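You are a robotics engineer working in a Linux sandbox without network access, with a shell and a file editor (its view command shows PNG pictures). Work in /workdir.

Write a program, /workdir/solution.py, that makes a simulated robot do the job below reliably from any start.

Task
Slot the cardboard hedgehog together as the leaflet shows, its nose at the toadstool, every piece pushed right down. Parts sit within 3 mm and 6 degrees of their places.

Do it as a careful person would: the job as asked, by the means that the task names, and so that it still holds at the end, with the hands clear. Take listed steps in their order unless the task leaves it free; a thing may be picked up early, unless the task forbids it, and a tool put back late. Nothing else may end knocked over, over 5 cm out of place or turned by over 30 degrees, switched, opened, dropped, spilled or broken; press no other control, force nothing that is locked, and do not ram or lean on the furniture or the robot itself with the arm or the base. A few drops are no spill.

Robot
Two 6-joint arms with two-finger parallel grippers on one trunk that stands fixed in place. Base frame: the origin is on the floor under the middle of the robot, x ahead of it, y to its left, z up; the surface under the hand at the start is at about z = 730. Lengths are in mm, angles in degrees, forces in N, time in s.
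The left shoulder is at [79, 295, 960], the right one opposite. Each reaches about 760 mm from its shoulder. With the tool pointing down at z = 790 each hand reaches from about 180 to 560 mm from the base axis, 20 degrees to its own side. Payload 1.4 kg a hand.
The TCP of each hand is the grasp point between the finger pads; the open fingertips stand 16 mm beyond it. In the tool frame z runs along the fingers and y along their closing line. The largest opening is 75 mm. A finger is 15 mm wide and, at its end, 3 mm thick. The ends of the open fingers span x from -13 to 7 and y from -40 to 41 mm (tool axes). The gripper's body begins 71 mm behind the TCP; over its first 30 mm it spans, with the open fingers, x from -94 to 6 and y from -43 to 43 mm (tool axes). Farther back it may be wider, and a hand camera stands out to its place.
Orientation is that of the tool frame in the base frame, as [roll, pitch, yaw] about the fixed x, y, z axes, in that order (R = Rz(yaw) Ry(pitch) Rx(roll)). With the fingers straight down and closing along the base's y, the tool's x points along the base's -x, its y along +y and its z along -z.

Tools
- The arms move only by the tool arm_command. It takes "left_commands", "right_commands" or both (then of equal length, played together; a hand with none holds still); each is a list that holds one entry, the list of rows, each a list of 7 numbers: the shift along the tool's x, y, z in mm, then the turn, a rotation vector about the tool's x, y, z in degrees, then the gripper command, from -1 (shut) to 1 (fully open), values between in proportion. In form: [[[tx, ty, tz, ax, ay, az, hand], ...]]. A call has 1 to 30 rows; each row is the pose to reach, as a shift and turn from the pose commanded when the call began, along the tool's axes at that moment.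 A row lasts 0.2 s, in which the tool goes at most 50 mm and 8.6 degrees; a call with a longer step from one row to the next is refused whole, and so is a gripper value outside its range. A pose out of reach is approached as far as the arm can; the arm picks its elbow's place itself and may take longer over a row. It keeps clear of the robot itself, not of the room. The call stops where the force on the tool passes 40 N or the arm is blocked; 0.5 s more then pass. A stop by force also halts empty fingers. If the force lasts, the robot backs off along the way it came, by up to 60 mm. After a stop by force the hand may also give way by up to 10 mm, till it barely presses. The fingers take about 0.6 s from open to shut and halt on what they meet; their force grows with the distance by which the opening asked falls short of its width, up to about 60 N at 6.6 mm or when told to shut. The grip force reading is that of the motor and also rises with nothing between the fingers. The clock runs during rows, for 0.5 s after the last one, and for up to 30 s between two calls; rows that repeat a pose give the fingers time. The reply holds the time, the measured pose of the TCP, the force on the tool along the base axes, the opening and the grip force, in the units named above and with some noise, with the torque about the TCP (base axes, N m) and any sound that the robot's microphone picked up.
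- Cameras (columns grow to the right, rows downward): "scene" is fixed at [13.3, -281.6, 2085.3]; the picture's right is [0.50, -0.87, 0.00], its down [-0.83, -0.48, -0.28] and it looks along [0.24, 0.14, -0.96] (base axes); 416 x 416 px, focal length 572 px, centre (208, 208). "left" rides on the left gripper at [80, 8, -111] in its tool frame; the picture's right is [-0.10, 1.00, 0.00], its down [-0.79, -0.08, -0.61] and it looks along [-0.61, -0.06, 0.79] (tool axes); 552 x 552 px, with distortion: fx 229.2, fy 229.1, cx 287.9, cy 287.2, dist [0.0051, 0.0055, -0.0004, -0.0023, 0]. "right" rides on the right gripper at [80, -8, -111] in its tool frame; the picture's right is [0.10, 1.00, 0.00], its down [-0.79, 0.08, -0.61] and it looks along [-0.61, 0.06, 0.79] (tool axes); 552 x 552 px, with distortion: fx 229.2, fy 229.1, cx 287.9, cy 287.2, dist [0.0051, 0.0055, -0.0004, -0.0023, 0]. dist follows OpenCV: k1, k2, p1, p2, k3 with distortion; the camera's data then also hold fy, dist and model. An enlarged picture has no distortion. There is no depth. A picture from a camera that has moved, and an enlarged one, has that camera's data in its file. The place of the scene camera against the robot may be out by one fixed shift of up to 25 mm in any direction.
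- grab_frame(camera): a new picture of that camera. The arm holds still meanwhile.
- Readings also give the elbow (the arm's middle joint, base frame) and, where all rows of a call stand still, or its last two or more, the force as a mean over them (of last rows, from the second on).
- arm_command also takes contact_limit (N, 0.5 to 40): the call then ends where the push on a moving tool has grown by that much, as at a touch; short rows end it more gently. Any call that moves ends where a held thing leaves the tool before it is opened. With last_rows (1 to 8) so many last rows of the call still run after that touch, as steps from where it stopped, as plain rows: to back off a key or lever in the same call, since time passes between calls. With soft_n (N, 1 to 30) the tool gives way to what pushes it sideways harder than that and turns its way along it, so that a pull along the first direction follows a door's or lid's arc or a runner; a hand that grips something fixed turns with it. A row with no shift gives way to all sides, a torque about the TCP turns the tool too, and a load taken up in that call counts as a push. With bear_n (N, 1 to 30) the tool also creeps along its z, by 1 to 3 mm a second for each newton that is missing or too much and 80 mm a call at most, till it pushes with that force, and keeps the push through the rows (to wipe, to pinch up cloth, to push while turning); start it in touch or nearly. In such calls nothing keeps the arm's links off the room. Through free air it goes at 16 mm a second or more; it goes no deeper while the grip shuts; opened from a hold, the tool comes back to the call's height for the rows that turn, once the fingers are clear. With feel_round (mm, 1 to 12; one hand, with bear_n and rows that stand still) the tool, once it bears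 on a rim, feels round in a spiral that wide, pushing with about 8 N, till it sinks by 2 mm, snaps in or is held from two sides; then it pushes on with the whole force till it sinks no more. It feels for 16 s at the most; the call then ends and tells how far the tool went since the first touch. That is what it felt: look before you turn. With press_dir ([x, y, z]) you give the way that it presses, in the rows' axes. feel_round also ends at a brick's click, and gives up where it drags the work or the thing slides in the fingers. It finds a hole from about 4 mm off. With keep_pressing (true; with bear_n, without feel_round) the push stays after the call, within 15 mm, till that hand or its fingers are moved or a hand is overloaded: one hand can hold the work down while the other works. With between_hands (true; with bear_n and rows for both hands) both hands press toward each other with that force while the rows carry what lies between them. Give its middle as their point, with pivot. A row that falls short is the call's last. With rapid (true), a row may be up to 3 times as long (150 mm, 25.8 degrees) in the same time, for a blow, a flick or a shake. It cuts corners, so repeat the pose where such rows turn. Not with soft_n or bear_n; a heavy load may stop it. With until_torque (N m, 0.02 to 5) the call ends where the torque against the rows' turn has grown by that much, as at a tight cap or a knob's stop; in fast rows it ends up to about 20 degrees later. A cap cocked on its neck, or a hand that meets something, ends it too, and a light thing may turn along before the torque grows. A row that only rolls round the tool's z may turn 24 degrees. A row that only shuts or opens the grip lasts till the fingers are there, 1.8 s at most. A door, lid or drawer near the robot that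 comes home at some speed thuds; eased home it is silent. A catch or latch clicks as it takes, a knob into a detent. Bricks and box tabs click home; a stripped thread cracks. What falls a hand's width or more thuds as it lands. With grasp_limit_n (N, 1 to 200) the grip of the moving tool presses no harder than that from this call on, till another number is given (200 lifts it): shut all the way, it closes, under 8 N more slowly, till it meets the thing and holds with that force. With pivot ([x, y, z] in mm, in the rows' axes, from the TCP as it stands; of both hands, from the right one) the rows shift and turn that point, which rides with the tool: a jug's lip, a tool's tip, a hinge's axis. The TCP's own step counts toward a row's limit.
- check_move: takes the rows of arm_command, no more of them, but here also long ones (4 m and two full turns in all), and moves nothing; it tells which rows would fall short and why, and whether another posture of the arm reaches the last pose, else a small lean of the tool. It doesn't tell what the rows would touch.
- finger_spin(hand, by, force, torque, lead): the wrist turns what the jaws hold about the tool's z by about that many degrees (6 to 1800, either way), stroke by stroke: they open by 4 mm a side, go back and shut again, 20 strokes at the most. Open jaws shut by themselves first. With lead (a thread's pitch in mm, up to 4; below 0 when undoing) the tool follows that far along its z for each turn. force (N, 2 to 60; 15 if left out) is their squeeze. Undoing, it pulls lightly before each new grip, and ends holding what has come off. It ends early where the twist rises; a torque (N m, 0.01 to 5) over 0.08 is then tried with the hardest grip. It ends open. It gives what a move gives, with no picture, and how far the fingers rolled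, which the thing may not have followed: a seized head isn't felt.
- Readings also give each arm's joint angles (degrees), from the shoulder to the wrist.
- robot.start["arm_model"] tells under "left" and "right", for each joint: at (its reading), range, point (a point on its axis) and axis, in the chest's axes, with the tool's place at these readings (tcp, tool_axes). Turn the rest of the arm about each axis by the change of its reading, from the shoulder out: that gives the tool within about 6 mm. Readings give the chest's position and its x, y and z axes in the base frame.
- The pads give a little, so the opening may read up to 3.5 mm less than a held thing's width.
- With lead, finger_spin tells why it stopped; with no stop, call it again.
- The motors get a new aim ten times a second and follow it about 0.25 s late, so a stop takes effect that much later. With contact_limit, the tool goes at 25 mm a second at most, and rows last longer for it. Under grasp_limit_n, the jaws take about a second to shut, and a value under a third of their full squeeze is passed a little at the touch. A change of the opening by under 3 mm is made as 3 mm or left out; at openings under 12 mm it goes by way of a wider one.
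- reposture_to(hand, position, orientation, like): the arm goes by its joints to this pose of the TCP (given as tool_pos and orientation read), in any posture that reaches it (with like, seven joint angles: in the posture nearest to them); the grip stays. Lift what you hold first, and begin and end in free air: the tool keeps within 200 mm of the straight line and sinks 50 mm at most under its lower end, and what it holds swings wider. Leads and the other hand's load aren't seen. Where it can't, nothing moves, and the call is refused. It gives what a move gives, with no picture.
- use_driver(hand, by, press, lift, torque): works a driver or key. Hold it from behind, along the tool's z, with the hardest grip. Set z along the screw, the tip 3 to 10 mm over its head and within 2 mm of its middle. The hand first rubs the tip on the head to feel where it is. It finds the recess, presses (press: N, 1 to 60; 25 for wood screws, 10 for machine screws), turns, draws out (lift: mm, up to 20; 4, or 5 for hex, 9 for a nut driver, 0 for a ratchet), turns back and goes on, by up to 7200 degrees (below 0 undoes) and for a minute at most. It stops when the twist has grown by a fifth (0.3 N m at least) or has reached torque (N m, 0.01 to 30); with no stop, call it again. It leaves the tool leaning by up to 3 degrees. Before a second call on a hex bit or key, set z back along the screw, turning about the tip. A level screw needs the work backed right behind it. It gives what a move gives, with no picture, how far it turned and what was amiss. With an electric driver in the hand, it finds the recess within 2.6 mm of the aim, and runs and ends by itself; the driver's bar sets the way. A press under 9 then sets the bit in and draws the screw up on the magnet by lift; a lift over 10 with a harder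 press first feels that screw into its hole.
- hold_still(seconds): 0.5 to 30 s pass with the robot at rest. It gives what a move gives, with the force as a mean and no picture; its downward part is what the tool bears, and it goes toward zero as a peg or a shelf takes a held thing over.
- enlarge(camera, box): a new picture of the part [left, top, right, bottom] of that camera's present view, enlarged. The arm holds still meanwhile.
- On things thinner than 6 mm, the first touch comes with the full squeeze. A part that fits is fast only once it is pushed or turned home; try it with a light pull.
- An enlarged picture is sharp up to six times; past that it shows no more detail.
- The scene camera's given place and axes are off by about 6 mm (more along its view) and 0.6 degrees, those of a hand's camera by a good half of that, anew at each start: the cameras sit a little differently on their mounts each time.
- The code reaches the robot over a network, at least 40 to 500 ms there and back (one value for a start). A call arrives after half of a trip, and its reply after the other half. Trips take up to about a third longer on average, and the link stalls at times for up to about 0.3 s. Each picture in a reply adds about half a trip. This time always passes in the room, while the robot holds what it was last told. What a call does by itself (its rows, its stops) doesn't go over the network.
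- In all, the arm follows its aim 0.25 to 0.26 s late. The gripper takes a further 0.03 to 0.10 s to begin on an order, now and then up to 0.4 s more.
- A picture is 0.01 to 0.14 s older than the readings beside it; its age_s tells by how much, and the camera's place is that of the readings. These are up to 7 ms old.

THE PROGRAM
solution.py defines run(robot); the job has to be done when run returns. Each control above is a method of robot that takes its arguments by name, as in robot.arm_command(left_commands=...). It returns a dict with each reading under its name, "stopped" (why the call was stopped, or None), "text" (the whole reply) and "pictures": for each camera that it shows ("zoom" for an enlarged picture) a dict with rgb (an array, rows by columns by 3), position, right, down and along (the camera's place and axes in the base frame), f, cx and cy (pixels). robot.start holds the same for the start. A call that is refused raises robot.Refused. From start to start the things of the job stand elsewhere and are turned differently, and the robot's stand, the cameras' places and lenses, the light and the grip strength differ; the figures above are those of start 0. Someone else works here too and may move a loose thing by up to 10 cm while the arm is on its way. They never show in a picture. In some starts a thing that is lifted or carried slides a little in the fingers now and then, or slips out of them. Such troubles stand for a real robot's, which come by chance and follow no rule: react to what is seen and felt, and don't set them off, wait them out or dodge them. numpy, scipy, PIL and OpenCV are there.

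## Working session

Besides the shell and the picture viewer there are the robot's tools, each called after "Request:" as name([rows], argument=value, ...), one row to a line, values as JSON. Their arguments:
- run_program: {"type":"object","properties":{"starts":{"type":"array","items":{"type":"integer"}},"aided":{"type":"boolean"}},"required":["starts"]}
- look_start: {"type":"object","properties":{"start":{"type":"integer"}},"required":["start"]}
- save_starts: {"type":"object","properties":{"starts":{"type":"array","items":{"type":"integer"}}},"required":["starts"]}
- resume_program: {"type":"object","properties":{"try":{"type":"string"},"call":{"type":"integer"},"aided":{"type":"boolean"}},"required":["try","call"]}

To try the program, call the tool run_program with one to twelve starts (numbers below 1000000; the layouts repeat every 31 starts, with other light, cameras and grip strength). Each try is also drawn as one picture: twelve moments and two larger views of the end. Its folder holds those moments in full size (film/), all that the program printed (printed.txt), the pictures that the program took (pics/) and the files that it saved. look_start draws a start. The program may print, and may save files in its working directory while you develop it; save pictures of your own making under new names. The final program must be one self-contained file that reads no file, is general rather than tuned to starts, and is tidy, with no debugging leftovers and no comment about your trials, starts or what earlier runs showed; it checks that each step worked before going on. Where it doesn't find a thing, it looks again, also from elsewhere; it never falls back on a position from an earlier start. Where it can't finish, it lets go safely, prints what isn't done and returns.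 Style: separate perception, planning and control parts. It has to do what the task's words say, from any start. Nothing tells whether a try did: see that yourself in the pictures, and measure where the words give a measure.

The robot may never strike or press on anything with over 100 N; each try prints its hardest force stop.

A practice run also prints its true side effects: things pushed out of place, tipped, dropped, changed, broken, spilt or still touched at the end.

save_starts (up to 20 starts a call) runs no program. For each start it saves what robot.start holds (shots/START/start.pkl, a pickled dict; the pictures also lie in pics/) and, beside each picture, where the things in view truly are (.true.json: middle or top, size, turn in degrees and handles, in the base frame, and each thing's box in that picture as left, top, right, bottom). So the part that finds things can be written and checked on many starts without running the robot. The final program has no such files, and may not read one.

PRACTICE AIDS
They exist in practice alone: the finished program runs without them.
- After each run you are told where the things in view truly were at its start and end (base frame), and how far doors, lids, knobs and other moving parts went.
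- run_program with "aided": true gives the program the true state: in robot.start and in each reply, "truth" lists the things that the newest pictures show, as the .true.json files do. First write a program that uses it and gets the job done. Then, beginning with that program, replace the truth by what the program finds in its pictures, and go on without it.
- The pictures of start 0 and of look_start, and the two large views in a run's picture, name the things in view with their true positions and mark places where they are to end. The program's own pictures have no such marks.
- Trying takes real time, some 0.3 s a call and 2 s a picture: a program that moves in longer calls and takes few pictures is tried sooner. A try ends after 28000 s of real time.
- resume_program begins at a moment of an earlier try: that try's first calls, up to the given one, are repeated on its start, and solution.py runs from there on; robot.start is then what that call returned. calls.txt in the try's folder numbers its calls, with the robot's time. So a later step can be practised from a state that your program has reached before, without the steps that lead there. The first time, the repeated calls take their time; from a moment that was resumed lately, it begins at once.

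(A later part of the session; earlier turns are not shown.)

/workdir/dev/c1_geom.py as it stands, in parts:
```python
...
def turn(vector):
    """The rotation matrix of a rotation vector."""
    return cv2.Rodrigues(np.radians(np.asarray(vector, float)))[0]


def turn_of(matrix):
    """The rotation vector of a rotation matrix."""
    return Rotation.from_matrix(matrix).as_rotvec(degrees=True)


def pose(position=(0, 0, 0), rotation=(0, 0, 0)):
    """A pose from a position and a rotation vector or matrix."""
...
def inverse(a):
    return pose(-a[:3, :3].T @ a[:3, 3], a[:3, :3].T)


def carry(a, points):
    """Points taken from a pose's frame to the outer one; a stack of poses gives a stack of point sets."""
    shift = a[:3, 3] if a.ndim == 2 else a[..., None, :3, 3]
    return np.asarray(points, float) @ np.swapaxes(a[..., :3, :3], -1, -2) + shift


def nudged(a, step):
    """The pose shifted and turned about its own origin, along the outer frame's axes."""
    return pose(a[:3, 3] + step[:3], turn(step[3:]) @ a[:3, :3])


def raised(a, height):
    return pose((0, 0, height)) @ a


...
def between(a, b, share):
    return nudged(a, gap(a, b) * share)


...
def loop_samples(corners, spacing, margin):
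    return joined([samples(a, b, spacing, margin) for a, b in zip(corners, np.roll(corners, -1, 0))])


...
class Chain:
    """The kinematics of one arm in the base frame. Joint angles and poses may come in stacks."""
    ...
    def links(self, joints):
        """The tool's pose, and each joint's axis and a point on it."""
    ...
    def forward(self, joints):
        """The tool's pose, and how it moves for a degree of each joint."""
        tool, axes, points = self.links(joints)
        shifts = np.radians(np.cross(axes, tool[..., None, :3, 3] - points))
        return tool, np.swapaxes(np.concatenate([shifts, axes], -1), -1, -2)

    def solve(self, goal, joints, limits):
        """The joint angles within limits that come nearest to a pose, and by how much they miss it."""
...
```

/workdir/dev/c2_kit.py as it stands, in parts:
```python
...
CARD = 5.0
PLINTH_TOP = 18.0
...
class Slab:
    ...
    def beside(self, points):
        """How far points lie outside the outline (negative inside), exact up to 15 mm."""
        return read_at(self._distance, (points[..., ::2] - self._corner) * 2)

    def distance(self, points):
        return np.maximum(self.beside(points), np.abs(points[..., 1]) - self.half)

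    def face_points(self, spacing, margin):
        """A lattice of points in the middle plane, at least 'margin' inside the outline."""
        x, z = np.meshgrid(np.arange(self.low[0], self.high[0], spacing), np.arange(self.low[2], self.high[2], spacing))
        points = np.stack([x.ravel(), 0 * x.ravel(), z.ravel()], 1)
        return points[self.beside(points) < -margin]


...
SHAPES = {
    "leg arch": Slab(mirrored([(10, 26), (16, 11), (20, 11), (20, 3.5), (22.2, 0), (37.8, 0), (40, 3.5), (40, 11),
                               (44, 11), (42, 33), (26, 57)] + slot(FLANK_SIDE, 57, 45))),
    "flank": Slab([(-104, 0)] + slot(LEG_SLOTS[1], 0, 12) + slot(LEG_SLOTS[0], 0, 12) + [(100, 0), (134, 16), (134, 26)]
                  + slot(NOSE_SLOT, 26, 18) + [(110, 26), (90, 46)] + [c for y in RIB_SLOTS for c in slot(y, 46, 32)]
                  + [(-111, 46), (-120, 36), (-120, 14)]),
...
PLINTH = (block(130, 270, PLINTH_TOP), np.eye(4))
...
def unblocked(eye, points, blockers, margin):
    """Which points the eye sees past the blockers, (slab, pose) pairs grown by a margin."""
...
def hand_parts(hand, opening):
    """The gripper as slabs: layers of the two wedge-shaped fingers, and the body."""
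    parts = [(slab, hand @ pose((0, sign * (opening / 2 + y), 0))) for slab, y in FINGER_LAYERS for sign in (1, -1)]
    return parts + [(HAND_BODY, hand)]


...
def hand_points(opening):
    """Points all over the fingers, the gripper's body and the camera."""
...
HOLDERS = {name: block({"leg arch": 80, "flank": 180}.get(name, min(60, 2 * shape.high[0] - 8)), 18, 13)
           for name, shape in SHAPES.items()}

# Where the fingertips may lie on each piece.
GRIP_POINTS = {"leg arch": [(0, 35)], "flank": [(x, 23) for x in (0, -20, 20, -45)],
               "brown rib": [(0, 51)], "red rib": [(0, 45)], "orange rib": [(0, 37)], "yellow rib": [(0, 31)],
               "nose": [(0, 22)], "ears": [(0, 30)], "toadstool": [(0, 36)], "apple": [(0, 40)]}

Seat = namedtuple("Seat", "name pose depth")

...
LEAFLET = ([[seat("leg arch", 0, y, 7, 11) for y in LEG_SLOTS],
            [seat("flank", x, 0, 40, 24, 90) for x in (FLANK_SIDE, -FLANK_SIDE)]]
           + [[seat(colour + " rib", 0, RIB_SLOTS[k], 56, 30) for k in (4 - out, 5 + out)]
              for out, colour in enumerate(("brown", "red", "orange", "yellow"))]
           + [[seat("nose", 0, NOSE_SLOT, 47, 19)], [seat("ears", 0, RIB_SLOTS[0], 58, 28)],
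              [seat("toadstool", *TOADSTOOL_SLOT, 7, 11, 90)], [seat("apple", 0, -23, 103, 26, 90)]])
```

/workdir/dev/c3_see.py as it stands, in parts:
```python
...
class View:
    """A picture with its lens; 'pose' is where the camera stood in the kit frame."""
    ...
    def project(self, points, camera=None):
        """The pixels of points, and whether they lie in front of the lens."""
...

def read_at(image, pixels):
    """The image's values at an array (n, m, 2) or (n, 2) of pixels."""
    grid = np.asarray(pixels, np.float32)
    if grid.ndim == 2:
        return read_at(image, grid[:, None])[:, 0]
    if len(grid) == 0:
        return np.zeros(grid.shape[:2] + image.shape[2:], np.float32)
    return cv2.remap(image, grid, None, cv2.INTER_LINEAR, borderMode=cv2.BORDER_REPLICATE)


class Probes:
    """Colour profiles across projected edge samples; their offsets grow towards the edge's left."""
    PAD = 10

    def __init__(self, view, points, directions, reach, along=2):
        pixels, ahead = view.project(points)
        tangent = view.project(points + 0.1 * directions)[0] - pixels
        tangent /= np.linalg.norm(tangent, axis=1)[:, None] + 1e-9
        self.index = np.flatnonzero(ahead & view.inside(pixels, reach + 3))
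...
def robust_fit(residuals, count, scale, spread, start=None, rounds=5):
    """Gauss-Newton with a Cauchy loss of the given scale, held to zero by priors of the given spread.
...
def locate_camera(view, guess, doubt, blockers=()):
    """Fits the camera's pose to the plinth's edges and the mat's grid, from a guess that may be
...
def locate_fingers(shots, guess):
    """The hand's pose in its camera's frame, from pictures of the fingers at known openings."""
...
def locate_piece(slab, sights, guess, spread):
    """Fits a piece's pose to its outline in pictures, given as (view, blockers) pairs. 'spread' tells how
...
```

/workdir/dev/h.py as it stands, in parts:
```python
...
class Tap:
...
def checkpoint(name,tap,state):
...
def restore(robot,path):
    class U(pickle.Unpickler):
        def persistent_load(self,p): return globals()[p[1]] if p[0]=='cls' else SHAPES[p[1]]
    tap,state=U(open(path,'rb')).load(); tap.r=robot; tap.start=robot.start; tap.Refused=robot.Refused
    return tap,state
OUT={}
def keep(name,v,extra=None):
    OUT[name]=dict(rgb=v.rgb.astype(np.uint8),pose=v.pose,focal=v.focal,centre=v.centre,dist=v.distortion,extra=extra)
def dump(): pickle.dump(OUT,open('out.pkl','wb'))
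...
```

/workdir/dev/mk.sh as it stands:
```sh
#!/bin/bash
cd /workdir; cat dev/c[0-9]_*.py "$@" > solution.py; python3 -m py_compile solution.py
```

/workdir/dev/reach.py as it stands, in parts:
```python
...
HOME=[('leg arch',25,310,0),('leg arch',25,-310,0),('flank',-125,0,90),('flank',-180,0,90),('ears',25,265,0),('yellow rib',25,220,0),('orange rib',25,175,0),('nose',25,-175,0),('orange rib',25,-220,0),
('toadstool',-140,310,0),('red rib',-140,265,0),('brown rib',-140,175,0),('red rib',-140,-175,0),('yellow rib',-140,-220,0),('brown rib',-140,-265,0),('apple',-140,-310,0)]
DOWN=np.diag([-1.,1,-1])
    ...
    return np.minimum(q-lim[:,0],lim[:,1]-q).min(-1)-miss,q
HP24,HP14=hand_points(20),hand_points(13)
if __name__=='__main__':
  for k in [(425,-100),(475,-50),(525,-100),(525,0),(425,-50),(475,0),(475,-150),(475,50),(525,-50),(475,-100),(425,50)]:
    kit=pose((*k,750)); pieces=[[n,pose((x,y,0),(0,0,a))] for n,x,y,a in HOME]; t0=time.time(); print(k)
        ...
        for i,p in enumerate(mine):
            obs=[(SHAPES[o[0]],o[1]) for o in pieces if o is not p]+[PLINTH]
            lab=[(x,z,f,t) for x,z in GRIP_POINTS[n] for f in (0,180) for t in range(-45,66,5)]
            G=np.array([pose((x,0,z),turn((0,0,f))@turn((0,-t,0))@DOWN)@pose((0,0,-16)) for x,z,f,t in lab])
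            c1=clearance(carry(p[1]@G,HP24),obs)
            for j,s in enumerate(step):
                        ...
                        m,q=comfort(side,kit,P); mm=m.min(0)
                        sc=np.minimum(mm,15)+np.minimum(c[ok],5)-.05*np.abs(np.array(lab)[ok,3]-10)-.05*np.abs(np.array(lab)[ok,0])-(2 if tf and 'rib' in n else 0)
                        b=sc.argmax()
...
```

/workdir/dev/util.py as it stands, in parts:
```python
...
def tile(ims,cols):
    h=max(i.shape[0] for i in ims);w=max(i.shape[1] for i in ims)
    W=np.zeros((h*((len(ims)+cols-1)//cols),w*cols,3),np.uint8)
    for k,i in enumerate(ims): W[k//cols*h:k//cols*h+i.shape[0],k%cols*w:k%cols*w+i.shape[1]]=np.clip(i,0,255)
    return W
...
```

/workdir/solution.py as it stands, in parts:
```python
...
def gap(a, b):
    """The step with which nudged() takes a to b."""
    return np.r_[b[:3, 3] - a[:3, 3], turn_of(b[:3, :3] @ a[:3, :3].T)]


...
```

```bash
cd /workdir; python3 - <<'E'
s=open('/workdir/dev/c1_geom.py').read()
s=s.replace('''    """The rotation vector of a rotation matrix."""
    return Rotation.from_matrix(matrix).as_rotvec(degrees=True)''','''    """The rotation vector of a rotation matrix, or of each in a stack."""
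    return Rotation.from_matrix(matrix.reshape(-1, 3, 3)).as_rotvec(degrees=True).reshape(matrix.shape[:-1])''')
open('/workdir/dev/c1_geom.py','w').write(s)
E
python3 dev/reach.py
```

```text
(425, -100)
  time 4.4
(475, -50)
   leg arch [ 25. 310.] -> [ 0. 46.] left (0, 35, 0, 10) 0 [45. 39. 21. 15.] 30.0 [35. 66. 41. 65. 96. 35.]
   leg arch [  25. -310.] -> [  0. -69.] right (0, 35, 0, 10) 0 [45. 38. 41. 36.] 30.0 [23. 47. 76. 47. 94. 23.]
   flank [-125.    0.] -> [11.  0.] right (0, 23, 0, 10) 0 [53. 46. 23. 15.] 4.5 [ 32.  57.  53.  65.  81. -58.]
   flank [-180.    0.] -> [-11.   0.] right (0, 23, 0, 5) 0 [53. 46. 23. 15.] 4.8 [ 35.  55.  57.  65.  86. -55.]
   brown rib [-140.  175.] -> [  0.  -11.5] right (0, 51, 0, 15) 0 [29. 22. 32. 22.] 3.7 [30. 45. 65. 56. 97. 29.]
   brown rib [-140. -265.] -> [  0.  -34.5] right (0, 51, 0, 10) 0 [45. 49. 25. 15.] 4.4 [27. 48. 61. 63. 94. 26.]
   red rib [-140.  265.] -> [ 0.  11.5] left (0, 45, 0, 25) 0 [32. 36. 34. 22.] 2.6 [ 42.  53.  54.  54. 106.  39.]
   red rib [-140. -175.] -> [  0.  -57.5] right (0, 45, 0, 15) 0 [42. 45. 37. 28.] 2.9 [25. 40. 76. 51. 96. 24.]
   orange rib [ 25. 175.] -> [ 0.  34.5] left (0, 37, 0, 30) 0 [73. 66. 48. 39.] 3.1 [ 41.  44.  73.  40. 109.  37.]
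   orange rib [  25. -220.] -> [  0.  -80.5] right (0, 37, 0, 10) 0 [45. 38. 33. 23.] 2.8 [22. 43. 72. 55. 94. 21.]
   yellow rib [ 25. 220.] -> [ 0.  57.5] left (0, 31, 0, 15) 0 [51. 45. 27. 17.] 1.7 [35. 55. 52. 61. 99. 35.]
   yellow rib [-140. -220.] -> [   0.  -103.5] right (0, 31, 0, 10) 0 [44. 47. 35. 26.] 1.6 [19. 41. 77. 53. 93. 19.]
   nose [  25. -175.] -> [  0. 123.] right (0, 22, 0, 30) 0 [64. 66. 34. 28.] 2.4 [ 46.  57.  54.  46. 111.  42.]
   ears [ 25. 265.] -> [ 0.  80.5] left (0, 30, 0, 15) 0 [53. 47. 31. 22.] 1.7 [33. 51. 60. 57. 98. 32.]
   toadstool [-140.  310.] -> [-46. 112.] left (0, 36, 0, 30) 180 [23. 27. 57. 52.] 6.2 [ 27.  36.  98.  31.  63. -60.]
   apple [-140. -310.] -> [  0. -23.] right (0, 40, 0, 25) 0 [29. 33. 26. 16.] 7.7 [ 25.  40.  66.  62.  67. -63.]
  time 4.3
(525, -100)
   orange rib [ 25. 175.] -> [ 0.  34.5] left (0, 37, 0, 35) 0 [63. 61. 22.  5.] 3.0 [ 43.  62.  42.  49. 113.  37.]
   yellow rib [ 25. 220.] -> [ 0.  57.5] left (0, 31, 0, 20) 0 [ 45.  41.  -8. -15.] 1.9 [ 38.  72.  20.  68. 102.  36.]
  time 4.6
(525, 0)
   nose [  25. -175.] -> [  0. 123.] right (0, 22, 0, 30) 0 [ 71.  66. -15. -17.] 2.4 [ 46.  84.  20.  69. 111.  40.]
  time 4.6
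(425, -50)
   toadstool [-140.  310.] -> [-46. 112.] left (0, 36, 0, 30) 180 [12. 17. 62. 59.] 6.2 [ 30.  28. 112.  24.  64. -56.]
  time 4.7
(475, 0)
  time 4.6
(475, -150)
   yellow rib [ 25. 220.] -> [ 0.  57.5] right (0, 31, 0, 25) 0 [14.  2. 55. 46.] 1.7 [ 29.  34.  91.  33. 102.  26.]
  time 4.6
(475, 50)
  time 4.6
(525, -50)
  time 4.6
(475, -100)
  time 4.9
(425, 50)
  time 4.7
```

```bash
cd /workdir; python3 - <<'E'
s=open('/workdir/dev/reach.py').read()
s=s.replace("HP24,HP14=hand_points(20),hand_points(13)","""HP24,HP14=hand_points(20),hand_points(12)
PAD=np.array([(x,0,z) for x in (-4.5,.5,5.5) for z in (15,11,7,4)])
def grips(slab):
    mid=slab.face_points(2,0).mean(0); out=[];lab=[]
    for f in (0,180):
      for t in range(-40,61,5):
        R=pose(mid,turn((0,0,f))@turn((0,-t,0))@DOWN)
        for off in ((0,-4,4,-8,8,-14,14) if slab.high[0]<100 else (0,-12,12,-24,24,-36,36,-48,48)):
            d=np.arange(-140,10.)
            ins=(slab.beside(carry(R,PAD[None]+np.c_[0*d+off,0*d,d][:,None]))<-.3).all(1)
            if ins.any(): g=R@pose((off,0,d[ins.argmax()])); out.append(g); lab.append((*carry(g,(0,0,16))[::2].round(),f,t,off))
    return np.array(out),np.array(lab)
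GR={n:grips(s) for n,s in SHAPES.items()}""")
s=s.replace("""            lab=[(x,z,f,t) for x,z in GRIP_POINTS[n] for f in (0,180) for t in range(-45,66,5)]
            G=np.array([pose((x,0,z),turn((0,0,f))@turn((0,-t,0))@DOWN)@pose((0,0,-16)) for x,z,f,t in lab])
""","            G,lab=GR[n]\n")
s=s.replace("c>1.5","c>1").replace(".05*np.abs(np.array(lab)[ok,0])",".1*np.abs(np.array(lab)[ok,0])").replace("obs=[(SHAPES[o[0]],o[1]) for o in pieces if o is not p]+[PLINTH]","obs=[(SHAPES[o[0]],o[1]) for o in pieces if o is not p]+[PLINTH]+[(HOLDERS[n_],pose((x,y,0),(0,0,a))) for n_,x,y,a in HOME]")
s=s.replace("[(425,-100),(475,-50),(525,-100),(525,0),(425,-50),(475,0),(475,-150),(475,50),(525,-50),(475,-100),(425,50)]","[(475,-50),(525,-100),(525,0),(475,-150),(475,50),(425,50)]")
open('/workdir/dev/reach.py','w').write(s)
E
python3 dev/reach.py
```

```text
(475, -50)
   leg arch [ 25. 310.] -> [ 0. 46.] left [-1. 34.  0. 10.  0.] 0 [45. 39. 22. 16.] 30.0 [36. 66. 42. 64. 96. 35.]
   leg arch [  25. -310.] -> [  0. -69.] right [-1. 34.  0. 10.  0.] 0 [45. 39. 41. 37.] 30.0 [23. 47. 77. 47. 94. 23.]
   flank [-125.    0.] -> [11.  0.] right [-1. 22.  0. 10.  0.] 0 [53. 46. 24. 16.] 5.0 [ 31.  57.  53.  64.  81. -58.]
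   flank [-180.    0.] -> [-11.   0.] right [-1. 22.  0. 10.  0.] 0 [58. 51. 29. 21.] 5.0 [ 33.  52.  64.  59.  82. -57.]
   brown rib [-140.  175.] -> [  0.  -11.5] right [-8. 59.  0. 15.  0.] 0 [28. 21. 31. 21.] 7.7 [31. 43. 67. 57. 98. 30.]
   brown rib [-140. -265.] -> [  0.  -34.5] right [-9. 59.  0. 10.  4.] 0 [44. 48. 25. 15.] 7.7 [27. 45. 63. 63. 95. 27.]
   red rib [-140.  265.] -> [ 0.  11.5] left [-7. 51.  0. 25. -4.] 0 [31. 35. 34. 23.] 5.9 [ 42.  51.  56.  54. 107.  40.]
   red rib [-140. -175.] -> [  0.  -57.5] right [ 4. 49.  0. 10. -8.] 0 [48. 51. 27. 17.] 4.6 [24. 46. 64. 61. 94. 24.]
   orange rib [ 25. 175.] -> [ 0.  34.5] left [-4. 43.  0. 25. -4.] 0 [64. 57. 40. 30.] 5.4 [ 40.  47.  65.  48. 106.  37.]
   orange rib [  25. -220.] -> [  0.  -80.5] right [ 5. 41.  0. 10. -8.] 0 [43. 37. 31. 21.] 4.5 [21. 44. 70. 57. 94. 21.]
   yellow rib [ 25. 220.] -> [ 0.  57.5] left [ 3. 33.  0. 25. -8.] 0 [68. 61. 44. 35.] 3.6 [ 38.  45.  71.  44. 105.  35.]
   yellow rib [-140. -220.] -> [   0.  -103.5] right [ 6. 34.  0. 10. -8.] 0 [45. 49. 34. 25.] 4.5 [19. 42. 74. 54. 93. 18.]
   nose [  25. -175.] -> [  0. 123.] right [ 5. 23.  0. 40. -8.] 0 [54. 55. 50. 46.] 4.7 [ 48.  51.  70.  30. 118.  40.]
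   ears [ 25. 265.] -> [ 0.  80.5] left [-18.  37.   0.  15.  14.] 0 [55. 48. 33. 24.] 8.0 [34. 46. 66. 55. 98. 34.]
   toadstool [-140.  310.] -> [-46. 112.] left [-1. 39.  0. 30. -4.] 180 [23. 27. 56. 51.] 7.3 [ 26.  36.  98.  32.  63. -60.]
   apple [-140. -310.] -> [  0. -23.] right [-2. 43.  0. 25. -4.] 0 [29. 33. 25. 15.] 10.7 [ 24.  40.  66.  63.  67. -63.]
  time 39.2
(525, -100)
  time 39.3
(525, 0)
  time 40.0
(475, -150)
  time 40.6
(475, 50)
  time 41.0
(425, 50)
  time 40.7
```

```bash
cd /workdir; python3 - <<'E'
s=open('/workdir/dev/c2_kit.py').read()
i=s.index('# Where the fingertips may lie'); j=s.index('Seat = namedtuple')
s=s[:i]+s[j:]
s=s.replace('''        return np.maximum(self.beside(points), np.abs(points[..., 1]) - self.half)
''','''        return np.maximum(self.beside(points), np.abs(points[..., 1]) - self.half)

    def rim_points(self, spacing):
        """Points around the outline, in the middle plane."""
        corners = np.insert(self.outline, 1, 0, axis=1)
        return np.r_[corners, loop_samples(corners, spacing, 0)[0]]
''')
open('/workdir/dev/c2_kit.py','w').write(s)
s=open('/workdir/dev/c3_see.py').read()
i=s.index('def read_at('); j=s.index('class Probes')
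s=s[:i]+'''def read_at(image, pixels):
    """The image's values at an array of pixels."""
    flat = np.asarray(pixels, np.float32).reshape(-1, 2)
    grid = np.zeros((len(flat) // 256 + 1, 256, 2), np.float32)
    grid.reshape(-1, 2)[:len(flat)] = flat
    values = cv2.remap(image, grid, None, cv2.INTER_LINEAR, borderMode=cv2.BORDER_REPLICATE)
    return values.reshape(-1, *image.shape[2:])[:len(flat)].reshape(pixels.shape[:-1] + image.shape[2:])


'''+s[j:]
open('/workdir/dev/c3_see.py','w').write(s)
E
git init -q . 2>/dev/null; mv dev/c4_arm.py dev/old_arm.py
cat > dev/c4_plan.py <<'E'

# ======================================================================================
# Planning
# ======================================================================================

DOWN = np.diag([-1.0, 1, -1])
PAD = np.array([(x, 0, z) for x in (-4.5, 0.5, 5.5) for z in (15, 11, 7, 4)])
OPEN_TO_TAKE, OPEN_TO_LEAVE = 22.0, 12.0
FAR = 15.0

Plan = namedtuple("Plan", "score piece seat arm grip target")


def facing(position, yaw=0.0, tilt=0.0):
    """A hand that points down, tilted forward by 'tilt' towards the heading 'yaw'."""
    return pose(position, turn((0, 0, yaw)) @ turn((0, -tilt, 0)) @ DOWN)


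def clearance(points, things):
    """How far each set of points in a stack keeps from the mat and the things, up to FAR."""
    result = np.minimum(points[..., 2], FAR)
    flat, nearest = points.reshape(-1, 3), result.reshape(-1)
    for slab, place in things:
        corners = carry(place, np.stack(np.meshgrid(*zip(slab.low - FAR, slab.high + FAR)), -1).reshape(-1, 3))
        near = np.flatnonzero(flat[:, 2] < corners[:, 2].max())
        near = near[((flat[near] > corners.min(0)) & (flat[near] < corners.max(0))).all(1)]
        nearest[near] = np.minimum(nearest[near], slab.distance(carry(inverse(place), flat[near])))
    return result.min(-1)


def arms_gap(arm, joints, other, other_joints):
    """For each posture of one arm, the least distance to any of the other arm's postures."""
    (a, a_radii), (b, b_radii) = arm.balls(joints), other.balls(other_joints)
    b, b_radii = b.reshape(-1, 3), np.tile(b_radii, b.size // 3 // len(b_radii))
    return (np.linalg.norm(a[..., None, :] - b, axis=-1) - a_radii[:, None] - b_radii).min((-1, -2))


def grips_on(shape, tilts):
    """Hand poses in a piece's frame with the pads just fully on its faces, and how awkward each is."""
    middle = shape.face_points(2, 0).mean(0)
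    offsets = np.array([0, -1, 1, -2, 2, -3, 3]) * (4 if shape.high[0] < 100 else 14)
    depths = np.arange(-140.0, 10)
    grips, costs = [], []
    for yaw in (0, 180):
        for tilt in tilts:
            through = facing(middle, yaw, tilt)
            for offset in offsets:
                pads = PAD + np.stack([0 * depths + offset, 0 * depths, depths], 1)[:, None]
                covered = (shape.beside(carry(through, pads)) < -0.3).all(1)
                if covered.any():
                    grips.append(through @ pose((offset, 0, depths[covered.argmax()] + 1)))
                    aside = abs(carry(grips[-1], PAD.mean(0))[0] - middle[0])
                    costs.append(0.04 * abs(tilt - 10) + 6 * aside / shape.high[0])
    return np.array(grips), np.array(costs)


def plan_fitting(piece, seat, arms, things):
    """The best arm and grip to take a piece from where it stands to a seat."""
    grips, costs = grips_on(piece.shape, range(-20, 56, 5))
    room_to_take = clearance(carry(piece.pose @ grips, hand_points(OPEN_TO_TAKE)), things)
    targets = [seat.pose] if seat.name == "flank" else [seat.pose, seat.pose @ pose(rotation=(0, 0, 180))]
    plans = [Plan(-np.inf, piece, seat, None, None, None)]
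    for target in targets:
        room = np.minimum(room_to_take, clearance(carry(target @ grips, hand_points(OPEN_TO_LEAVE)), things))
        usable = np.flatnonzero(room > 0.5)
        stations = [piece.pose, raised(piece.pose, 35), target, raised(target, seat.depth + 15)]
        swing = np.linalg.norm(gap(piece.pose, target)[3:])
        for arm in arms if len(usable) else ():
            ease = arm.posture(np.array(stations)[:, None] @ grips[usable])[1].min(0)
            score = np.minimum(ease, 15) + 2 * np.minimum(room[usable], 3.5) - costs[usable] - swing / 90 + ease / 50
            plans.append(Plan(score.max(), piece, seat, arm, grips[usable[score.argmax()]], target))
    return max(plans, key=lambda plan: plan.score)


def plan_step(pieces, seats, arms, scene):
    """Shares out the pieces of one step of the leaflet among its seats."""
    table = {}
    for k, seat in enumerate(seats):
        earlier = [(SHAPES[s.name], s.pose) for s in seats[:k]]
        for piece in pieces:
            table[piece, k] = plan_fitting(piece, seat, arms, scene.things(but=piece) + earlier)
    choices = [[table[piece, k] for k, piece in enumerate(order)] for order in permutations(pieces, min(len(pieces), len(seats)))]
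    return max(choices, key=lambda plans: min(p.score for p in plans) + 0.1 * sum(p.score for p in plans))


def joint_path(corners, spacing=3.0):
    """Postures in even steps from the first corner through the others."""
    path = [corners[0]]
    for a, b in zip(corners, corners[1:]):
        count = int(np.ceil(np.abs(b - a).max() / spacing))
        path += [a + (b - a) * k / count for k in range(1, count + 1)]
    return np.array(path)


def plan_route(arm, goal, body, things, other):
    """A way through joint space to the posture 'goal' that keeps the points 'body', which ride on the hand,
    clear of the things, and the arm clear of the other one. None if there is no such way."""
    ends = np.array([arm.joints, goal])
    hands = arm.hand_at(ends)
    end_room = clearance(carry(hands, body), things)
    least_gap = min(25, arms_gap(arm, ends, other, other.joints).min() - 5)
    best = None
    for height in [-np.inf, *range(90, 331, 30)]:
        lifts = np.maximum(height - hands[:, 2, 3], 0)
        above = arm.posture(np.array([raised(hand, lift) for hand, lift in zip(hands, lifts)]), ends)[0]
        path = joint_path([ends[0], *above, goal], 1.5)
        along = arm.hand_at(path)
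        apart = np.linalg.norm(along[:, None, :2, 3] - hands[:, :2, 3], axis=-1)
        wanted = np.minimum(FAR - 1, (end_room - 1.5 + 0.2 * apart).min(1))
        lack = max((wanted - clearance(carry(along, body), things)).max(), least_gap - arms_gap(arm, path, other, other.joints).min())
        if lack <= 0:
            return path
        if lack < 6 and (best is None or lack < best[0]):
            best = lack, path
    return best and best[1]


def looking_at(point, heading, elevation, distance):
    """The hand whose camera sees a point in the clear part of its picture, beside the fingers."""
    hand = facing((0, 0, 0), heading, 90 - elevation - 12)
    sight = turn((0, 0, heading)) @ turn((0, elevation, 0))[:, 0]
    hand[:3, 3] = point - distance * sight - hand[:3, :3] @ (80, 0, -111)
    return hand


def plan_posts(arm, subjects, things, other, other_postures):
    """Postures from which an arm sees the faces of the subjects, (shape, pose, blockers), the best first."""
    middle = np.mean([carry(place, (shape.low + shape.high) / 2) for shape, place, _ in subjects], 0)
    hands = np.array([looking_at(middle, heading, elevation, distance)
                      for heading in range(-120, 121, 15) for elevation in (25, 40, 55) for distance in (270, 350)])
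    postures, ease = arm.posture(hands)
    room = arms_gap(arm, postures, other, other_postures)
    usable = (ease > 5) & (room > 20) & (hands[:, 2, 3] > 150)
    posts = []
    for hand, posture, free in zip(hands[usable], postures[usable], room[usable]):
        if clearance(carry(hand, hand_points(0)), things) < FAR:
            continue
        eye = carry(hand, (80, 0, -111))
        worth = []
        for shape, place, blockers in subjects:
            local = carry(inverse(place), eye)
            rim = shape.rim_points(8) + (0, np.sign(local[1]) * shape.half, 0)
            slant = abs(local[1]) / np.linalg.norm(local)
            worth.append(np.sqrt(unblocked(eye, carry(place, rim), blockers, 0.5).mean()) * min(slant, 0.6) / 0.6)
        cost = np.linalg.norm(eye - middle) / 1500 + np.abs(posture - arm.joints).max() / 600 + max(60 - free, 0) / 200
        posts.append((min(worth) + 0.3 * np.mean(worth) - cost, posture))
    return [posture for _, posture in sorted(posts, key=lambda post: -post[0])]

E
cat > dev/c5_arm.py <<'E'

# ======================================================================================
# Control: one arm
# ======================================================================================


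class Trouble(Exception):
    """A step did not work."""


class Calibration:
    """Where an arm's camera truly is in the kit frame at given motor angles. The unknowns are the
    joints' offsets, the camera's seat and the kit's place; every located picture refines them."""
    SPREAD = np.array([2, 2, 2, 2, 2, 2, 4, 4, 4, 0.5, 0.5, 0.5, 20, 20, 8, 0.2, 0.2, 4.0])

    def __init__(self, chain, seat, kit):
        self.chain, self.nominal_seat, self.nominal_kit = chain, seat, kit
        self.sightings = []
        self.values = np.zeros(18)
        self.offsets, self.seat, self.kit = self.unpacked(self.values)

    def unpacked(self, values):
        return values[:6], nudged(self.nominal_seat, values[6:12]), nudged(self.nominal_kit, values[12:])

    def camera(self, joints):
        return inverse(self.kit) @ self.chain.links(joints + self.offsets)[0] @ self.seat

    def joints(self, camera, near, limits):
        """The motor angles that put the camera at a pose, and by how much they miss it."""
        joints, miss = self.chain.solve(self.kit @ camera @ inverse(self.seat), near + self.offsets, limits + self.offsets[:, None])
        return joints - self.offsets, miss

    def learn(self, joints, camera):
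        """Refits the model, and lets the camera's seat take up what is left over at this posture."""
        self.sightings = [s for s in self.sightings if np.abs(s[0] - joints).max() > 6][-19:] + [(joints, camera)]
        postures, cameras = map(np.array, zip(*self.sightings))

        def residuals(values):
            offsets, seat, kit = self.unpacked(values)
            return (gap(inverse(kit) @ self.chain.links(postures + offsets)[0] @ seat, cameras) * [1, 1, 1, 5, 5, 5]).ravel()

        self.values = robust_fit(residuals, 18, 2.0, self.SPREAD, self.values, rounds=3)[0]
        self.offsets, self.seat, self.kit = self.unpacked(self.values)
        self.seat = self.seat @ inverse(self.camera(joints)) @ camera


class Arm:
    """Moves an arm's hand to poses in the kit frame, and takes its pictures."""
    STIFFNESS = np.radians([80, 80, 80, 10, 10, 10]) * 1000
    STICTION = 0.25
    STRAIGHT_ELBOW = 22.0

    def __init__(self, robot, side, kit):
        self.robot, self.side = robot, side
        self.chain = Chain(robot.start, side)
        self.limits = self.chain.limits + [2, -2]
        self.limits[2, 0] = self.STRAIGHT_ELBOW
        self.note(robot.start)
        self.aim, self.width = self.joints, self.opening
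        self.mount = inverse(self.tool) @ View(robot.start["pictures"][side]).reported
        self.calibration = Calibration(self.chain, self.mount, kit)
        self.fingers = inverse(self.mount)

    def note(self, reply):
        rotation = Rotation.from_euler("xyz", reply[self.side + "_orientation"], degrees=True).as_matrix()
        self.joints = np.array(reply[self.side + "_joint angles"])[self.chain.used]
        self.note_tool(pose(reply[self.side + "_tool_pos"], rotation))
        self.opening = reply[self.side + "_opening"]
        self.force = reply[self.side + "_wrist_force"]

    def note_tool(self, tool):
        self.tool = tool
        self.joints = self.chain.solve(tool, self.joints, self.chain.limits + [-5, 5])[0]

    def hand_at(self, joints):
        return self.calibration.camera(joints) @ self.fingers

    @property
    def hand(self):
        return self.hand_at(self.joints)

    def posture(self, hands, near=None):
        """The joint angles for hand poses, and how many degrees they keep from the limits (negative: out of reach)."""
        if near is None:
            towards = (self.calibration.kit @ hands)[..., :3, 3] - self.chain.points[0]
            near = np.tile([0.0, 40, 80, 45, 90, 0], hands.shape[:-2] + (1,))
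            near[..., 0] = -np.degrees(np.arctan2(towards[..., 1], towards[..., 0]))
        joints, miss = self.calibration.joints(hands @ inverse(self.fingers), near, self.limits)
        return joints, np.minimum(joints - self.limits[:, 0], self.limits[:, 1] - joints).min(-1) - miss

    def balls(self, joints):
        """Spheres that cover the arm in the base frame: centres and radii."""
        tool, _, points = self.chain.links(joints)
        shoulder, elbow, wrist = (points[..., k, None, :] for k in (1, 2, 3))
        shares = np.linspace(0.2, 1, 5)[:, None]
        hand = carry(tool, [(-44, 0, -165), (-44, 0, -100), (65, 0, -120), (-18, 0, -38), (0, 0, 0)])
        centres = np.concatenate([shoulder + shares * (elbow - shoulder), elbow + shares * (wrist - elbow), hand], -2)
        return centres, np.array([45] * 10 + [50, 68, 48, 45, 20])

    def play(self, aims, width=None):
        """Sends the motors through postures, one for each row."""
        self.width = self.width if width is None else width
        for first in range(0, len(aims), 30):
            part = np.array(aims[first:first + 30])
            steps = inverse(self.chain.links(self.aim)[0]) @ self.chain.links(part)[0]
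            rows = np.c_[steps[:, :3, 3], turn_of(steps[:, :3, :3]), np.full(len(part), self.width / 37.5 - 1)]
            reply = self.robot.arm_command(**{self.side + "_commands": [rows.tolist()]})
            self.note(reply)
            self.aim = part[-1]
            if reply["stopped"] or np.abs(self.aim - self.joints).max() > 9:
                print('STOPPED', reply["stopped"], (self.aim - self.joints).round(1), reply['text'][-300:])
                self.aim = self.joints
                raise Trouble(f"the {self.side} arm was stopped")

    def follow(self, postures, width=None, bends=0.0, rest=1):
        """Goes through postures, each aimed a little beyond to overcome the joints' friction."""
        aims, last = [], self.joints
        lead = np.clip(self.aim - self.joints, -self.STICTION, self.STICTION)
        for posture in postures:
            lead = np.clip(lead + 8 * (posture - last), -self.STICTION, self.STICTION)
            aims.append(posture + lead)
            last = posture
        aims = list(np.array(aims) + bends)
        self.play(self.within_row_limits(aims) + aims[-1:] * rest, width)

    def within_row_limits(self, aims):
        rows, last = [], self.aim
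        for aim in aims:
            step = gap(*self.chain.links(np.array([last, aim]))[0])
            count = int(max(np.linalg.norm(step[:3]) / 42, np.linalg.norm(step[3:]) / 7.5)) + 1
            rows += [last + (aim - last) * k / count for k in range(1, count + 1)]
            last = aim
        return rows

    def trace(self, hands, forces=None, point=None, width=None, rest=1):
        """Takes the hand through poses. It pushes with the forces, through a point fixed to the hand."""
        hands = np.array(hands)
        postures, ease = self.posture(hands, self.joints)
        if ease.min() < -3:
            raise Trouble(f"the {self.side} arm can't reach far enough")
        bends = 0.0
        if forces is not None:
            to_base = self.calibration.kit[:3, :3].T
            forces, levers = np.array(forces, float) @ to_base, hands[:, :3, :3] @ point @ to_base
            wrenches = np.c_[np.degrees(forces), np.cross(levers, forces)]
            bends = (wrenches[:, None] @ self.chain.forward(postures)[1])[:, 0] / self.STIFFNESS
        self.follow(postures, width, bends, rest)

    def move(self, goal, pace=25.0, width=None, rest=1):
        """Moves the hand in a straight line, by 'pace' mm a row."""
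        start = self.hand
        step = gap(start, goal)
        count = int(max(np.linalg.norm(step[:3]) / pace, np.linalg.norm(step[3:]) / 6)) + 1
        self.trace([between(start, goal, k / count) for k in range(1, count + 1)], width=width, rest=rest)

    def travel(self, path, width=None):
        """Runs along a planned route, slowly at both ends."""
        steps = gap(*(self.hand_at(part) for part in (path[:-1], path[1:])))
        length = np.r_[0, np.cumsum(np.maximum(np.linalg.norm(steps[:, :3], axis=1), 5 * np.linalg.norm(steps[:, 3:], axis=1)) + 1e-6)]
        shares = np.linspace(0, 1, int(length[-1] / 22) + 3)[1:]
        marks = length[-1] * (shares - 0.7 * np.sin(2 * np.pi * shares) / (2 * np.pi))
        self.follow(np.stack([np.interp(marks, length, column) for column in path.T], 1), width)

    def grip(self, width):
        self.play([self.aim] * 5, width)

    def picture(self, box=None):
        """A picture, or an enlarged part of one, with the camera's pose as the calibration has it."""
        if box is None:
            view = View(self.robot.grab_frame(camera=self.side)["pictures"][self.side])
        else:
            view = View(self.robot.enlarge(camera=self.side, box=[float(b) for b in box])["pictures"]["zoom"])
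        self.note_tool(view.reported @ inverse(self.mount))
        view.pose = self.calibration.camera(self.joints)
        return view

    def look(self, blockers, doubt=4):
        """Takes a picture and corrects the calibration by it."""
        view = self.view = self.picture()
        guess = view.pose
        cov = locate_camera(view, guess, doubt, blockers + hand_parts(self.hand, self.opening))
        if cov is None:
            raise Trouble(f"the {self.side} camera can't make out the mat")
        self.calibration.learn(self.joints, view.pose)
        LOG(self.side, 'look', gap(guess, view.pose).round(1), np.round(view.quality,2), np.sqrt(np.diag(cov)).round(2))
        return view

    def close_up(self, points):
        """An enlarged picture of points that the last look showed."""
        pixels = self.view.project(points)[0]
        half = np.clip(np.ptp(pixels, axis=0).max() / 2 + 12, 46, 150)
        middle = np.clip((pixels.min(0) + pixels.max(0)) / 2, half, self.view.size - half)
        return self.picture([*(middle - half), *(middle + half)])

E
cat > dev/c6_build.py <<'E'

# ======================================================================================
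# Control: the job
# ======================================================================================


class Piece:
    def __init__(self, name, place):
        self.name, self.shape, self.pose = name, SHAPES[name], place
        self.seated = False


class Scene:
    """What is known of the things on the mat."""

    def __init__(self):
        self.pieces, self.fixtures = [], [PLINTH]

    def things(self, but=None):
        return self.fixtures + [(piece.shape, piece.pose) for piece in self.pieces if piece is not but]


class Builder:
    def __init__(self, robot, kit):
        self.arms = [Arm(robot, side, kit) for side in ("left", "right")]
        self.scene = Scene()

    def other(self, arm):
        return self.arms[arm is self.arms[0]]

    def blockers(self, but=None):
        return self.scene.things(but) + [part for arm in self.arms for part in hand_parts(arm.hand, arm.opening)]

    def look(self, arm, doubt=4):
        other = self.other(arm)
        return arm.look(self.scene.things()[1:] + hand_parts(other.hand, other.opening), doubt)

    def go(self, arm, posture, width=None, piece=None):
        """Takes an arm to a posture, round the things and the other arm."""
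        body = hand_points(max(arm.opening, width or 0))
        if piece:
            body = np.r_[body, carry(inverse(arm.hand) @ piece.pose, piece.shape.rim_points(5))]
        path = plan_route(arm, posture, body, self.scene.things(but=piece), self.other(arm))
        if path is None:
            raise Trouble(f"the {arm.side} arm finds no free way")
        arm.travel(path, width)

    def measure(self, piece, arms, spread):
        """Refines a piece's pose by close-ups; gives the share of its outline that each showed."""
        corners = carry(piece.pose, piece.shape.rim_points(20))
        sights = [(arm.close_up(corners), self.blockers(but=piece)) for arm in arms]
        before = piece.pose
        piece.pose, error, shares = locate_piece(piece.shape, sights, piece.pose, spread)
        LOG('measure', piece.name, gap(before, piece.pose).round(1), error.round(2), np.round(shares, 2))
        for k,(v,_) in enumerate(sights): keep(f'{len(OUT):03d}_{piece.name}',v,(piece.name,piece.pose))
        return shares

    def post_watcher(self, plan):
        """Stands the idle arm where it sees the piece go in and is out of the working arm's way."""
        worker, watcher, shape = plan.arm, self.other(plan.arm), plan.piece.shape
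        hover = raised(plan.target, plan.seat.depth + 12)
        stations = worker.posture(np.array([plan.piece.pose, raised(plan.piece.pose, 60), raised(hover, 30), plan.target]) @ plan.grip)[0]
        sweep = joint_path([worker.joints, stations[1], *stations], 8)
        things = self.scene.things(but=plan.piece)
        subjects = [(shape, hover, things + hand_parts(hover @ plan.grip, CARD)), (shape, plan.target, things)]
        for posture in plan_posts(watcher, subjects, self.scene.things(), worker, sweep)[:6]:
            path = plan_route(watcher, posture, hand_points(watcher.opening), self.scene.things(), worker)
            if path is not None:
                watcher.travel(path, width=OPEN_TO_LEAVE)
                LOG('post', watcher.side, watcher.hand[:3,3].round(), watcher.joints.round())
                return
        raise Trouble("there is no place to watch from")

    def take(self, plan):
        """Picks a piece out of its holder; gives the hand's pose in the piece's frame."""
        arm, piece = plan.arm, plan.piece
        self.go(arm, arm.posture(raised(piece.pose, 45) @ plan.grip)[0], OPEN_TO_TAKE)
        self.look(arm, 8)
        self.measure(piece, [arm], [2, 2, 0.3, 1.5, 0.3, 1.5])
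        arm.move(raised(piece.pose, 8) @ plan.grip, pace=10)
        self.look(arm)
        arm.move(piece.pose @ plan.grip, pace=4)
        arm.grip(0)
        if not 2.5 < arm.opening < 6.5:
            raise Trouble(f"the fingers missed the {piece.name}")
        self.look(arm)
        grip = inverse(piece.pose) @ arm.hand
        LOG('took', gap(plan.grip, grip).round(1), arm.opening)
        grip = held_flat(grip)
        arm.move(raised(arm.hand, 25), pace=5)
        piece.pose = arm.hand @ inverse(grip)
        return grip

    def fit(self, plan):
        arm, watcher, piece, depth = plan.arm, self.other(plan.arm), plan.piece, plan.seat.depth
        self.post_watcher(plan)
        grip = self.take(plan)

        def sense(doubt=4):
            piece.pose = arm.hand @ inverse(grip)
            self.look(arm, doubt)
            piece.pose = arm.hand @ inverse(grip)
            LOG('  at', gap(plan.target, piece.pose).round(1), arm.force)

        def steer(keys, rest=1):
            arm.trace([plan.target @ place @ grip for place, _ in keys], [plan.target[:3, :3] @ force for _, force in keys],
                      inverse(grip)[:3, 3], rest=rest)
            piece.pose = arm.hand @ inverse(grip)
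            LOG('  steered', gap(plan.target, piece.pose).round(1), arm.force)

        self.go(arm, arm.posture(raised(plan.target, depth + 16) @ grip)[0], piece=piece)
        sense(8)
        self.look(watcher, 8)
        self.measure(piece, [watcher, arm], [2, 0.5, 2, 0.3, 2, 0.3])
        grip = inverse(piece.pose) @ arm.hand
        if plan.seat.pose[2, 3] < PLINTH_TOP:
            leaning = lambda y, z, lean: pose((0, way * y, z), (-way * lean, 0, 0))
            body = hand_points(CARD)
            rooms = []
            for way in (1, -1):
                hand = plan.target @ leaning(0, depth - 4, 8) @ grip
                rooms.append(clearance(carry(hand, body), self.scene.things(but=piece)) + min(arm.posture(hand)[1], 10) + arm.posture(hand)[1] / 100)
            way = (1, -1)[int(np.argmax(rooms))]
            arm.move(plan.target @ leaning(-2.5, depth + 5, 8) @ grip, pace=4)
            sense()
            steer([(leaning(-2.5, depth + z, 8), (0, 0, push)) for z, push in ((3, 0), (1, 0), (0, -1), (0, -2))]
                  + [(leaning(k - 2.5, depth - 0.6 * k, 8), (0, 0.2 * way * k, -2)) for k in np.linspace(0.5, 5, 6)])
            steer([(leaning(0, (depth - 3) * (1 - k), 8 * (1 - k)), (0, way * (1 - k), -2 - k)) for k in np.linspace(0.1, 1, 6)])
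        else:
            arm.move(raised(plan.target, depth + 4) @ grip, pace=4)
            sense()
            steer([(pose((0, 0, z)), (0, 0, 0)) for z in np.linspace(depth + 1, depth / 3, 8)])
            steer([(pose((0, 0, z)), (0, 0, -2)) for z in np.linspace(depth / 3 - 2, 0, 4)])
        steer([(np.eye(4), (0, 0, -push)) for push in (4, 8, 8)])
        sense()
        steer([(np.eye(4), (0, 0, -push)) for push in (4, 1, 0)])
        arm.grip(OPEN_TO_LEAVE)
        arm.move(raised(arm.hand, 45), pace=7)
        self.look(watcher)
        piece.pose = plan.target
        self.measure(piece, [watcher], [1, 1, 2, 1, 1, 0.5])
        piece.seated = True


def held_flat(grip):
    """The grip with the piece lying flat between the pads."""
    across = grip[:3, 1] * np.sign(grip[1, 1])
    result = pose(grip[:3, 3] * (1, 0, 1), turn(np.degrees(np.cross(across, (0, 1, 0)))) @ grip[:3, :3])
    return result

E
cat > dev/t3.py <<'E'
def LOG(*a): print(*a)
HOME=[('leg arch',25,310,0),('leg arch',25,-310,0),('flank',-125,0,90),('flank',-180,0,90),('ears',25,265,0),('yellow rib',25,220,0),('orange rib',25,175,0),('nose',25,-175,0),('orange rib',25,-220,0),
('toadstool',-140,310,0),('red rib',-140,265,0),('brown rib',-140,175,0),('red rib',-140,-175,0),('yellow rib',-140,-220,0),('brown rib',-140,-265,0),('apple',-140,-310,0)]
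def run(robot):
    if RESUME:
        robot,(b,first)=restore(robot,RESUME)
    else:
        robot=Tap(robot); first=0
        b=Builder(robot,pose((475,-50,750)))
        for n,x,y,a in HOME:
            b.scene.pieces.append(Piece(n,pose((x,y,0),(0,0,a)))); b.scene.fixtures.append((HOLDERS[n],pose((x,y,0),(0,0,a))))
        L,R=b.arms
        R.move(facing((-150,-250,210),0,0))
        for a,s in ((L,1),(R,-1)):
            a.move(facing((-110,150*s,190),0,0)); b.look(a,25)
            a.move(facing((-60,60*s,130),0,10)); b.look(a,12)
            sh=[(a.picture([180,190,400,410]),a.opening)]
            a.grip(24); sh.append((a.picture([180,190,400,410]),a.opening))
            F,q=locate_fingers(sh,a.fingers); print(gap(np.eye(4),inverse(a.fingers)@F).round(2),q); a.fingers=F
            a.move(facing((-110,200*s,190),0,0))
    try:
      for k,seats in enumerate(LEAFLET):
        if k<first: continue
        checkpoint(str(k),robot,(b,k))
        for plan in plan_step([p for p in b.scene.pieces if p.name==seats[0].name],seats,b.arms,b.scene):
            print('=====',plan.piece.name,plan.arm.side,round(plan.score,1),carry(plan.grip,(0,0,16)).round(),plan.grip[:3,2].round(2))
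            b.fit(plan)
    finally: dump()
RESUME=None
E
dev/mk.sh dev/h.py dev/t3.py
```

```text
(no output)
```

Request:
run_program(starts=[5])

```text
start 5: the program crashed; ended at 181 s after 121 calls; force stops 0; side effects: none; picture: runs/014_start5/film.png
truly, at the start (base frame, mm): leg arch middle [500.0, 260.0, 778.0], turned -90.0 degrees; leg arch middle [500.0, -360.0, 778.0], turned -90.0 degrees; hedgehog flank middle [350.0, -43.0, 773.0], turned -90.0 degrees; hedgehog flank middle [295.0, -43.0, 773.0], turned -90.0 degrees; yellow spiny rib middle [500.0, 170.0, 777.0], turned -90.0 degrees; orange spiny rib middle [500.0, 125.0, 781.0], turned -90.0 degrees; red spiny rib middle [335.0, 215.0, 785.0], turned -90.0 degrees; brown spiny rib middle [335.0, 125.0, 788.0], turned -90.0 degrees; brown spiny rib middle [335.0, -315.0, 788.0], turned -90.0 degrees; red spiny rib middle [335.0, -225.0, 785.0], turned -90.0 degrees; orange spiny rib middle [500.0, -270.0, 781.0], turned -90.0 degrees; yellow spiny rib middle [335.0, -270.0, 777.0], turned -90.0 degrees; ear piece middle [500.0, 215.0, 775.0], turned -90.0 degrees; nose piece middle [500.0, -225.0, 767.0], turned -90.0 degrees; card apple middle [335.0, -360.0, 783.0], turned 0.0 degrees; card toadstool middle [335.0, 260.0, 776.0], turned 0.0 degrees
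truly, at the end (base frame, mm): leg arch middle [474.0, -4.0, 785.0], turned -90.0 degrees; leg arch middle [474.0, -119.0, 785.0], turned -90.0 degrees; hedgehog flank middle [485.0, -43.0, 813.0], turned -90.0 degrees; hedgehog flank middle [463.0, -43.0, 813.0], turned -90.0 degrees; yellow spiny rib middle [500.0, 170.0, 777.0], turned -90.0 degrees; orange spiny rib middle [500.0, 125.0, 781.0], turned -90.0 degrees; red spiny rib middle [335.0, 215.0, 785.0], turned -90.0 degrees; brown spiny rib middle [335.0, 125.0, 788.0], turned -90.0 degrees; brown spiny rib middle [335.0, -315.0, 788.0], turned -90.0 degrees; red spiny rib middle [335.0, -225.0, 785.0], turned -90.0 degrees; orange spiny rib middle [500.0, -270.0, 781.0], turned -90.0 degrees; yellow spiny rib middle [335.0, -270.0, 777.0], turned -90.0 degrees; ear piece middle [500.0, 215.0, 775.0], turned -90.0 degrees; nose piece middle [500.0, -225.0, 767.0], turned -90.0 degrees; card apple middle [335.0, -360.0, 783.0], turned 0.0 degrees; card toadstool middle [335.0, 260.0, 776.0], turned 0.0 degrees
, 0.3]
left look [-0.9 -0.3 -0.2  0.  -0.2  0. ] [133.    76.     1.     0.32] [0.38 0.26 0.29 0.05 0.06 0.05]
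measure flank [ 0.2 -0.3 -0.4 -0.1 -0.2  0. ] [0.08 0.08 0.06 0.06 0.02 0.03] [0.59]
===== flank right 22.3 [-1.  0. 21.] [ 0.17  0.   -0.98]
post left [-101.  164.  227.] [ 20. -11. 127.  17.  59. -26.]
right look [-2.2  0.4 -0.1 -0.3 -0.3 -0. ] [106.   275.     1.     0.69] [0.18 0.1  0.09 0.03 0.05 0.02]
measure flank [ 0.4 -0.3  0.5 -0.5 -0.7 -0. ] [0.09 0.04 0.15 0.13 0.2  0.02] [0.43]
right look [-0.2 -0.1 -0.3  0.2  0.1  0.2] [100.   224.     0.81   0.73] [0.13 0.08 0.07 0.03 0.04 0.02]
right look [-0.   0.  -0.3  0.  -0.  -0. ] [ 98.   250.     0.77   0.8 ] [0.12 0.07 0.06 0.03 0.04 0.02]
took [-0.2 -0.2 -1.1 -0.  -0.3  0.1] 4.2
right look [ 1.1  2.  -0.4 -0.1  0.2  0.1] [140.   326.     0.99   0.71] [0.13 0.11 0.08 0.03 0.03 0.01]
  at [ 1.4  1.3 40.3 -0.   0.1  0.2] [-1.7, -1.1, -0.4]
left look [-1.  -1.   1.5 -0.   0.  -0. ] [135.   70.    1.    0.3] [0.36 0.24 0.34 0.06 0.05 0.04]
measure flank [-0.3 -0.2 -0.5  0.7  0.1  0. ] [0.05 0.02 0.02 0.03 0.02 0.01] [0.54 0.64]
right look [ 0.7 -2.1  0.1  0.1  0.  -0.3] [141.   337.     0.98   0.72] [0.11 0.1  0.07 0.03 0.03 0.01]
  at [-0.  -1.3 27.3  0.   0.2 -0.1] [0.1, -0.7, 0.5]
  steered [-0.1  1.1  8.1 -0.1 -0.   0.1] [-0.1, -0.4, 0.1]
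  steered [-0.1 -0.1 -0.5 -0.   0.3  0.1] [1.9, -0.5, 4.2]
  steered [-0.8 -0.2 -1.2 -0.1  0.1  0.2] [2.8, 0.8, 7.7]
right look [ 0.2  0.   1.  -0.  -0.1  0. ] [124.   275.     0.99   0.65] [0.11 0.08 0.06 0.03 0.03 0.01]
  at [-0.3  0.7 -0.1 -0.1 -0.2  0.2] [2.8, 0.8, 7.7]
  steered [ 0.9 -1.4  0.9 -0.1  0.  -0.2] [-0.9, -1.3, -0.4]
left look [-0.1 -0.1 -0.7 -0.  -0.1  0. ] [135.    70.     1.     0.24] [0.35 0.23 0.34 0.05 0.05 0.04]
measure flank [-1.5  2.1  1.4  0.2  0.3  0.1] [0.19 0.11 0.12 0.05 0.04 0.03] [0.52]
CK 2 call 121
===== brown rib right 22.1 [ 1.  0. 43.] [ 0.26  0.   -0.97]
Traceback (most recent call last):
  File "solution.py", line 1146, in run
    b.fit(plan)
    ~~~~~^^^^^^
  File "solution.py", line 1024, in fit
    self.post_watcher(plan)
    ~~~~~~~~~~~~~~~~~^^^^^^
  File "solution.py", line 1000, in post_watcher
    raise Trouble("there is no place to watch from")
<run_path>.Trouble: there is no place to watch from
```

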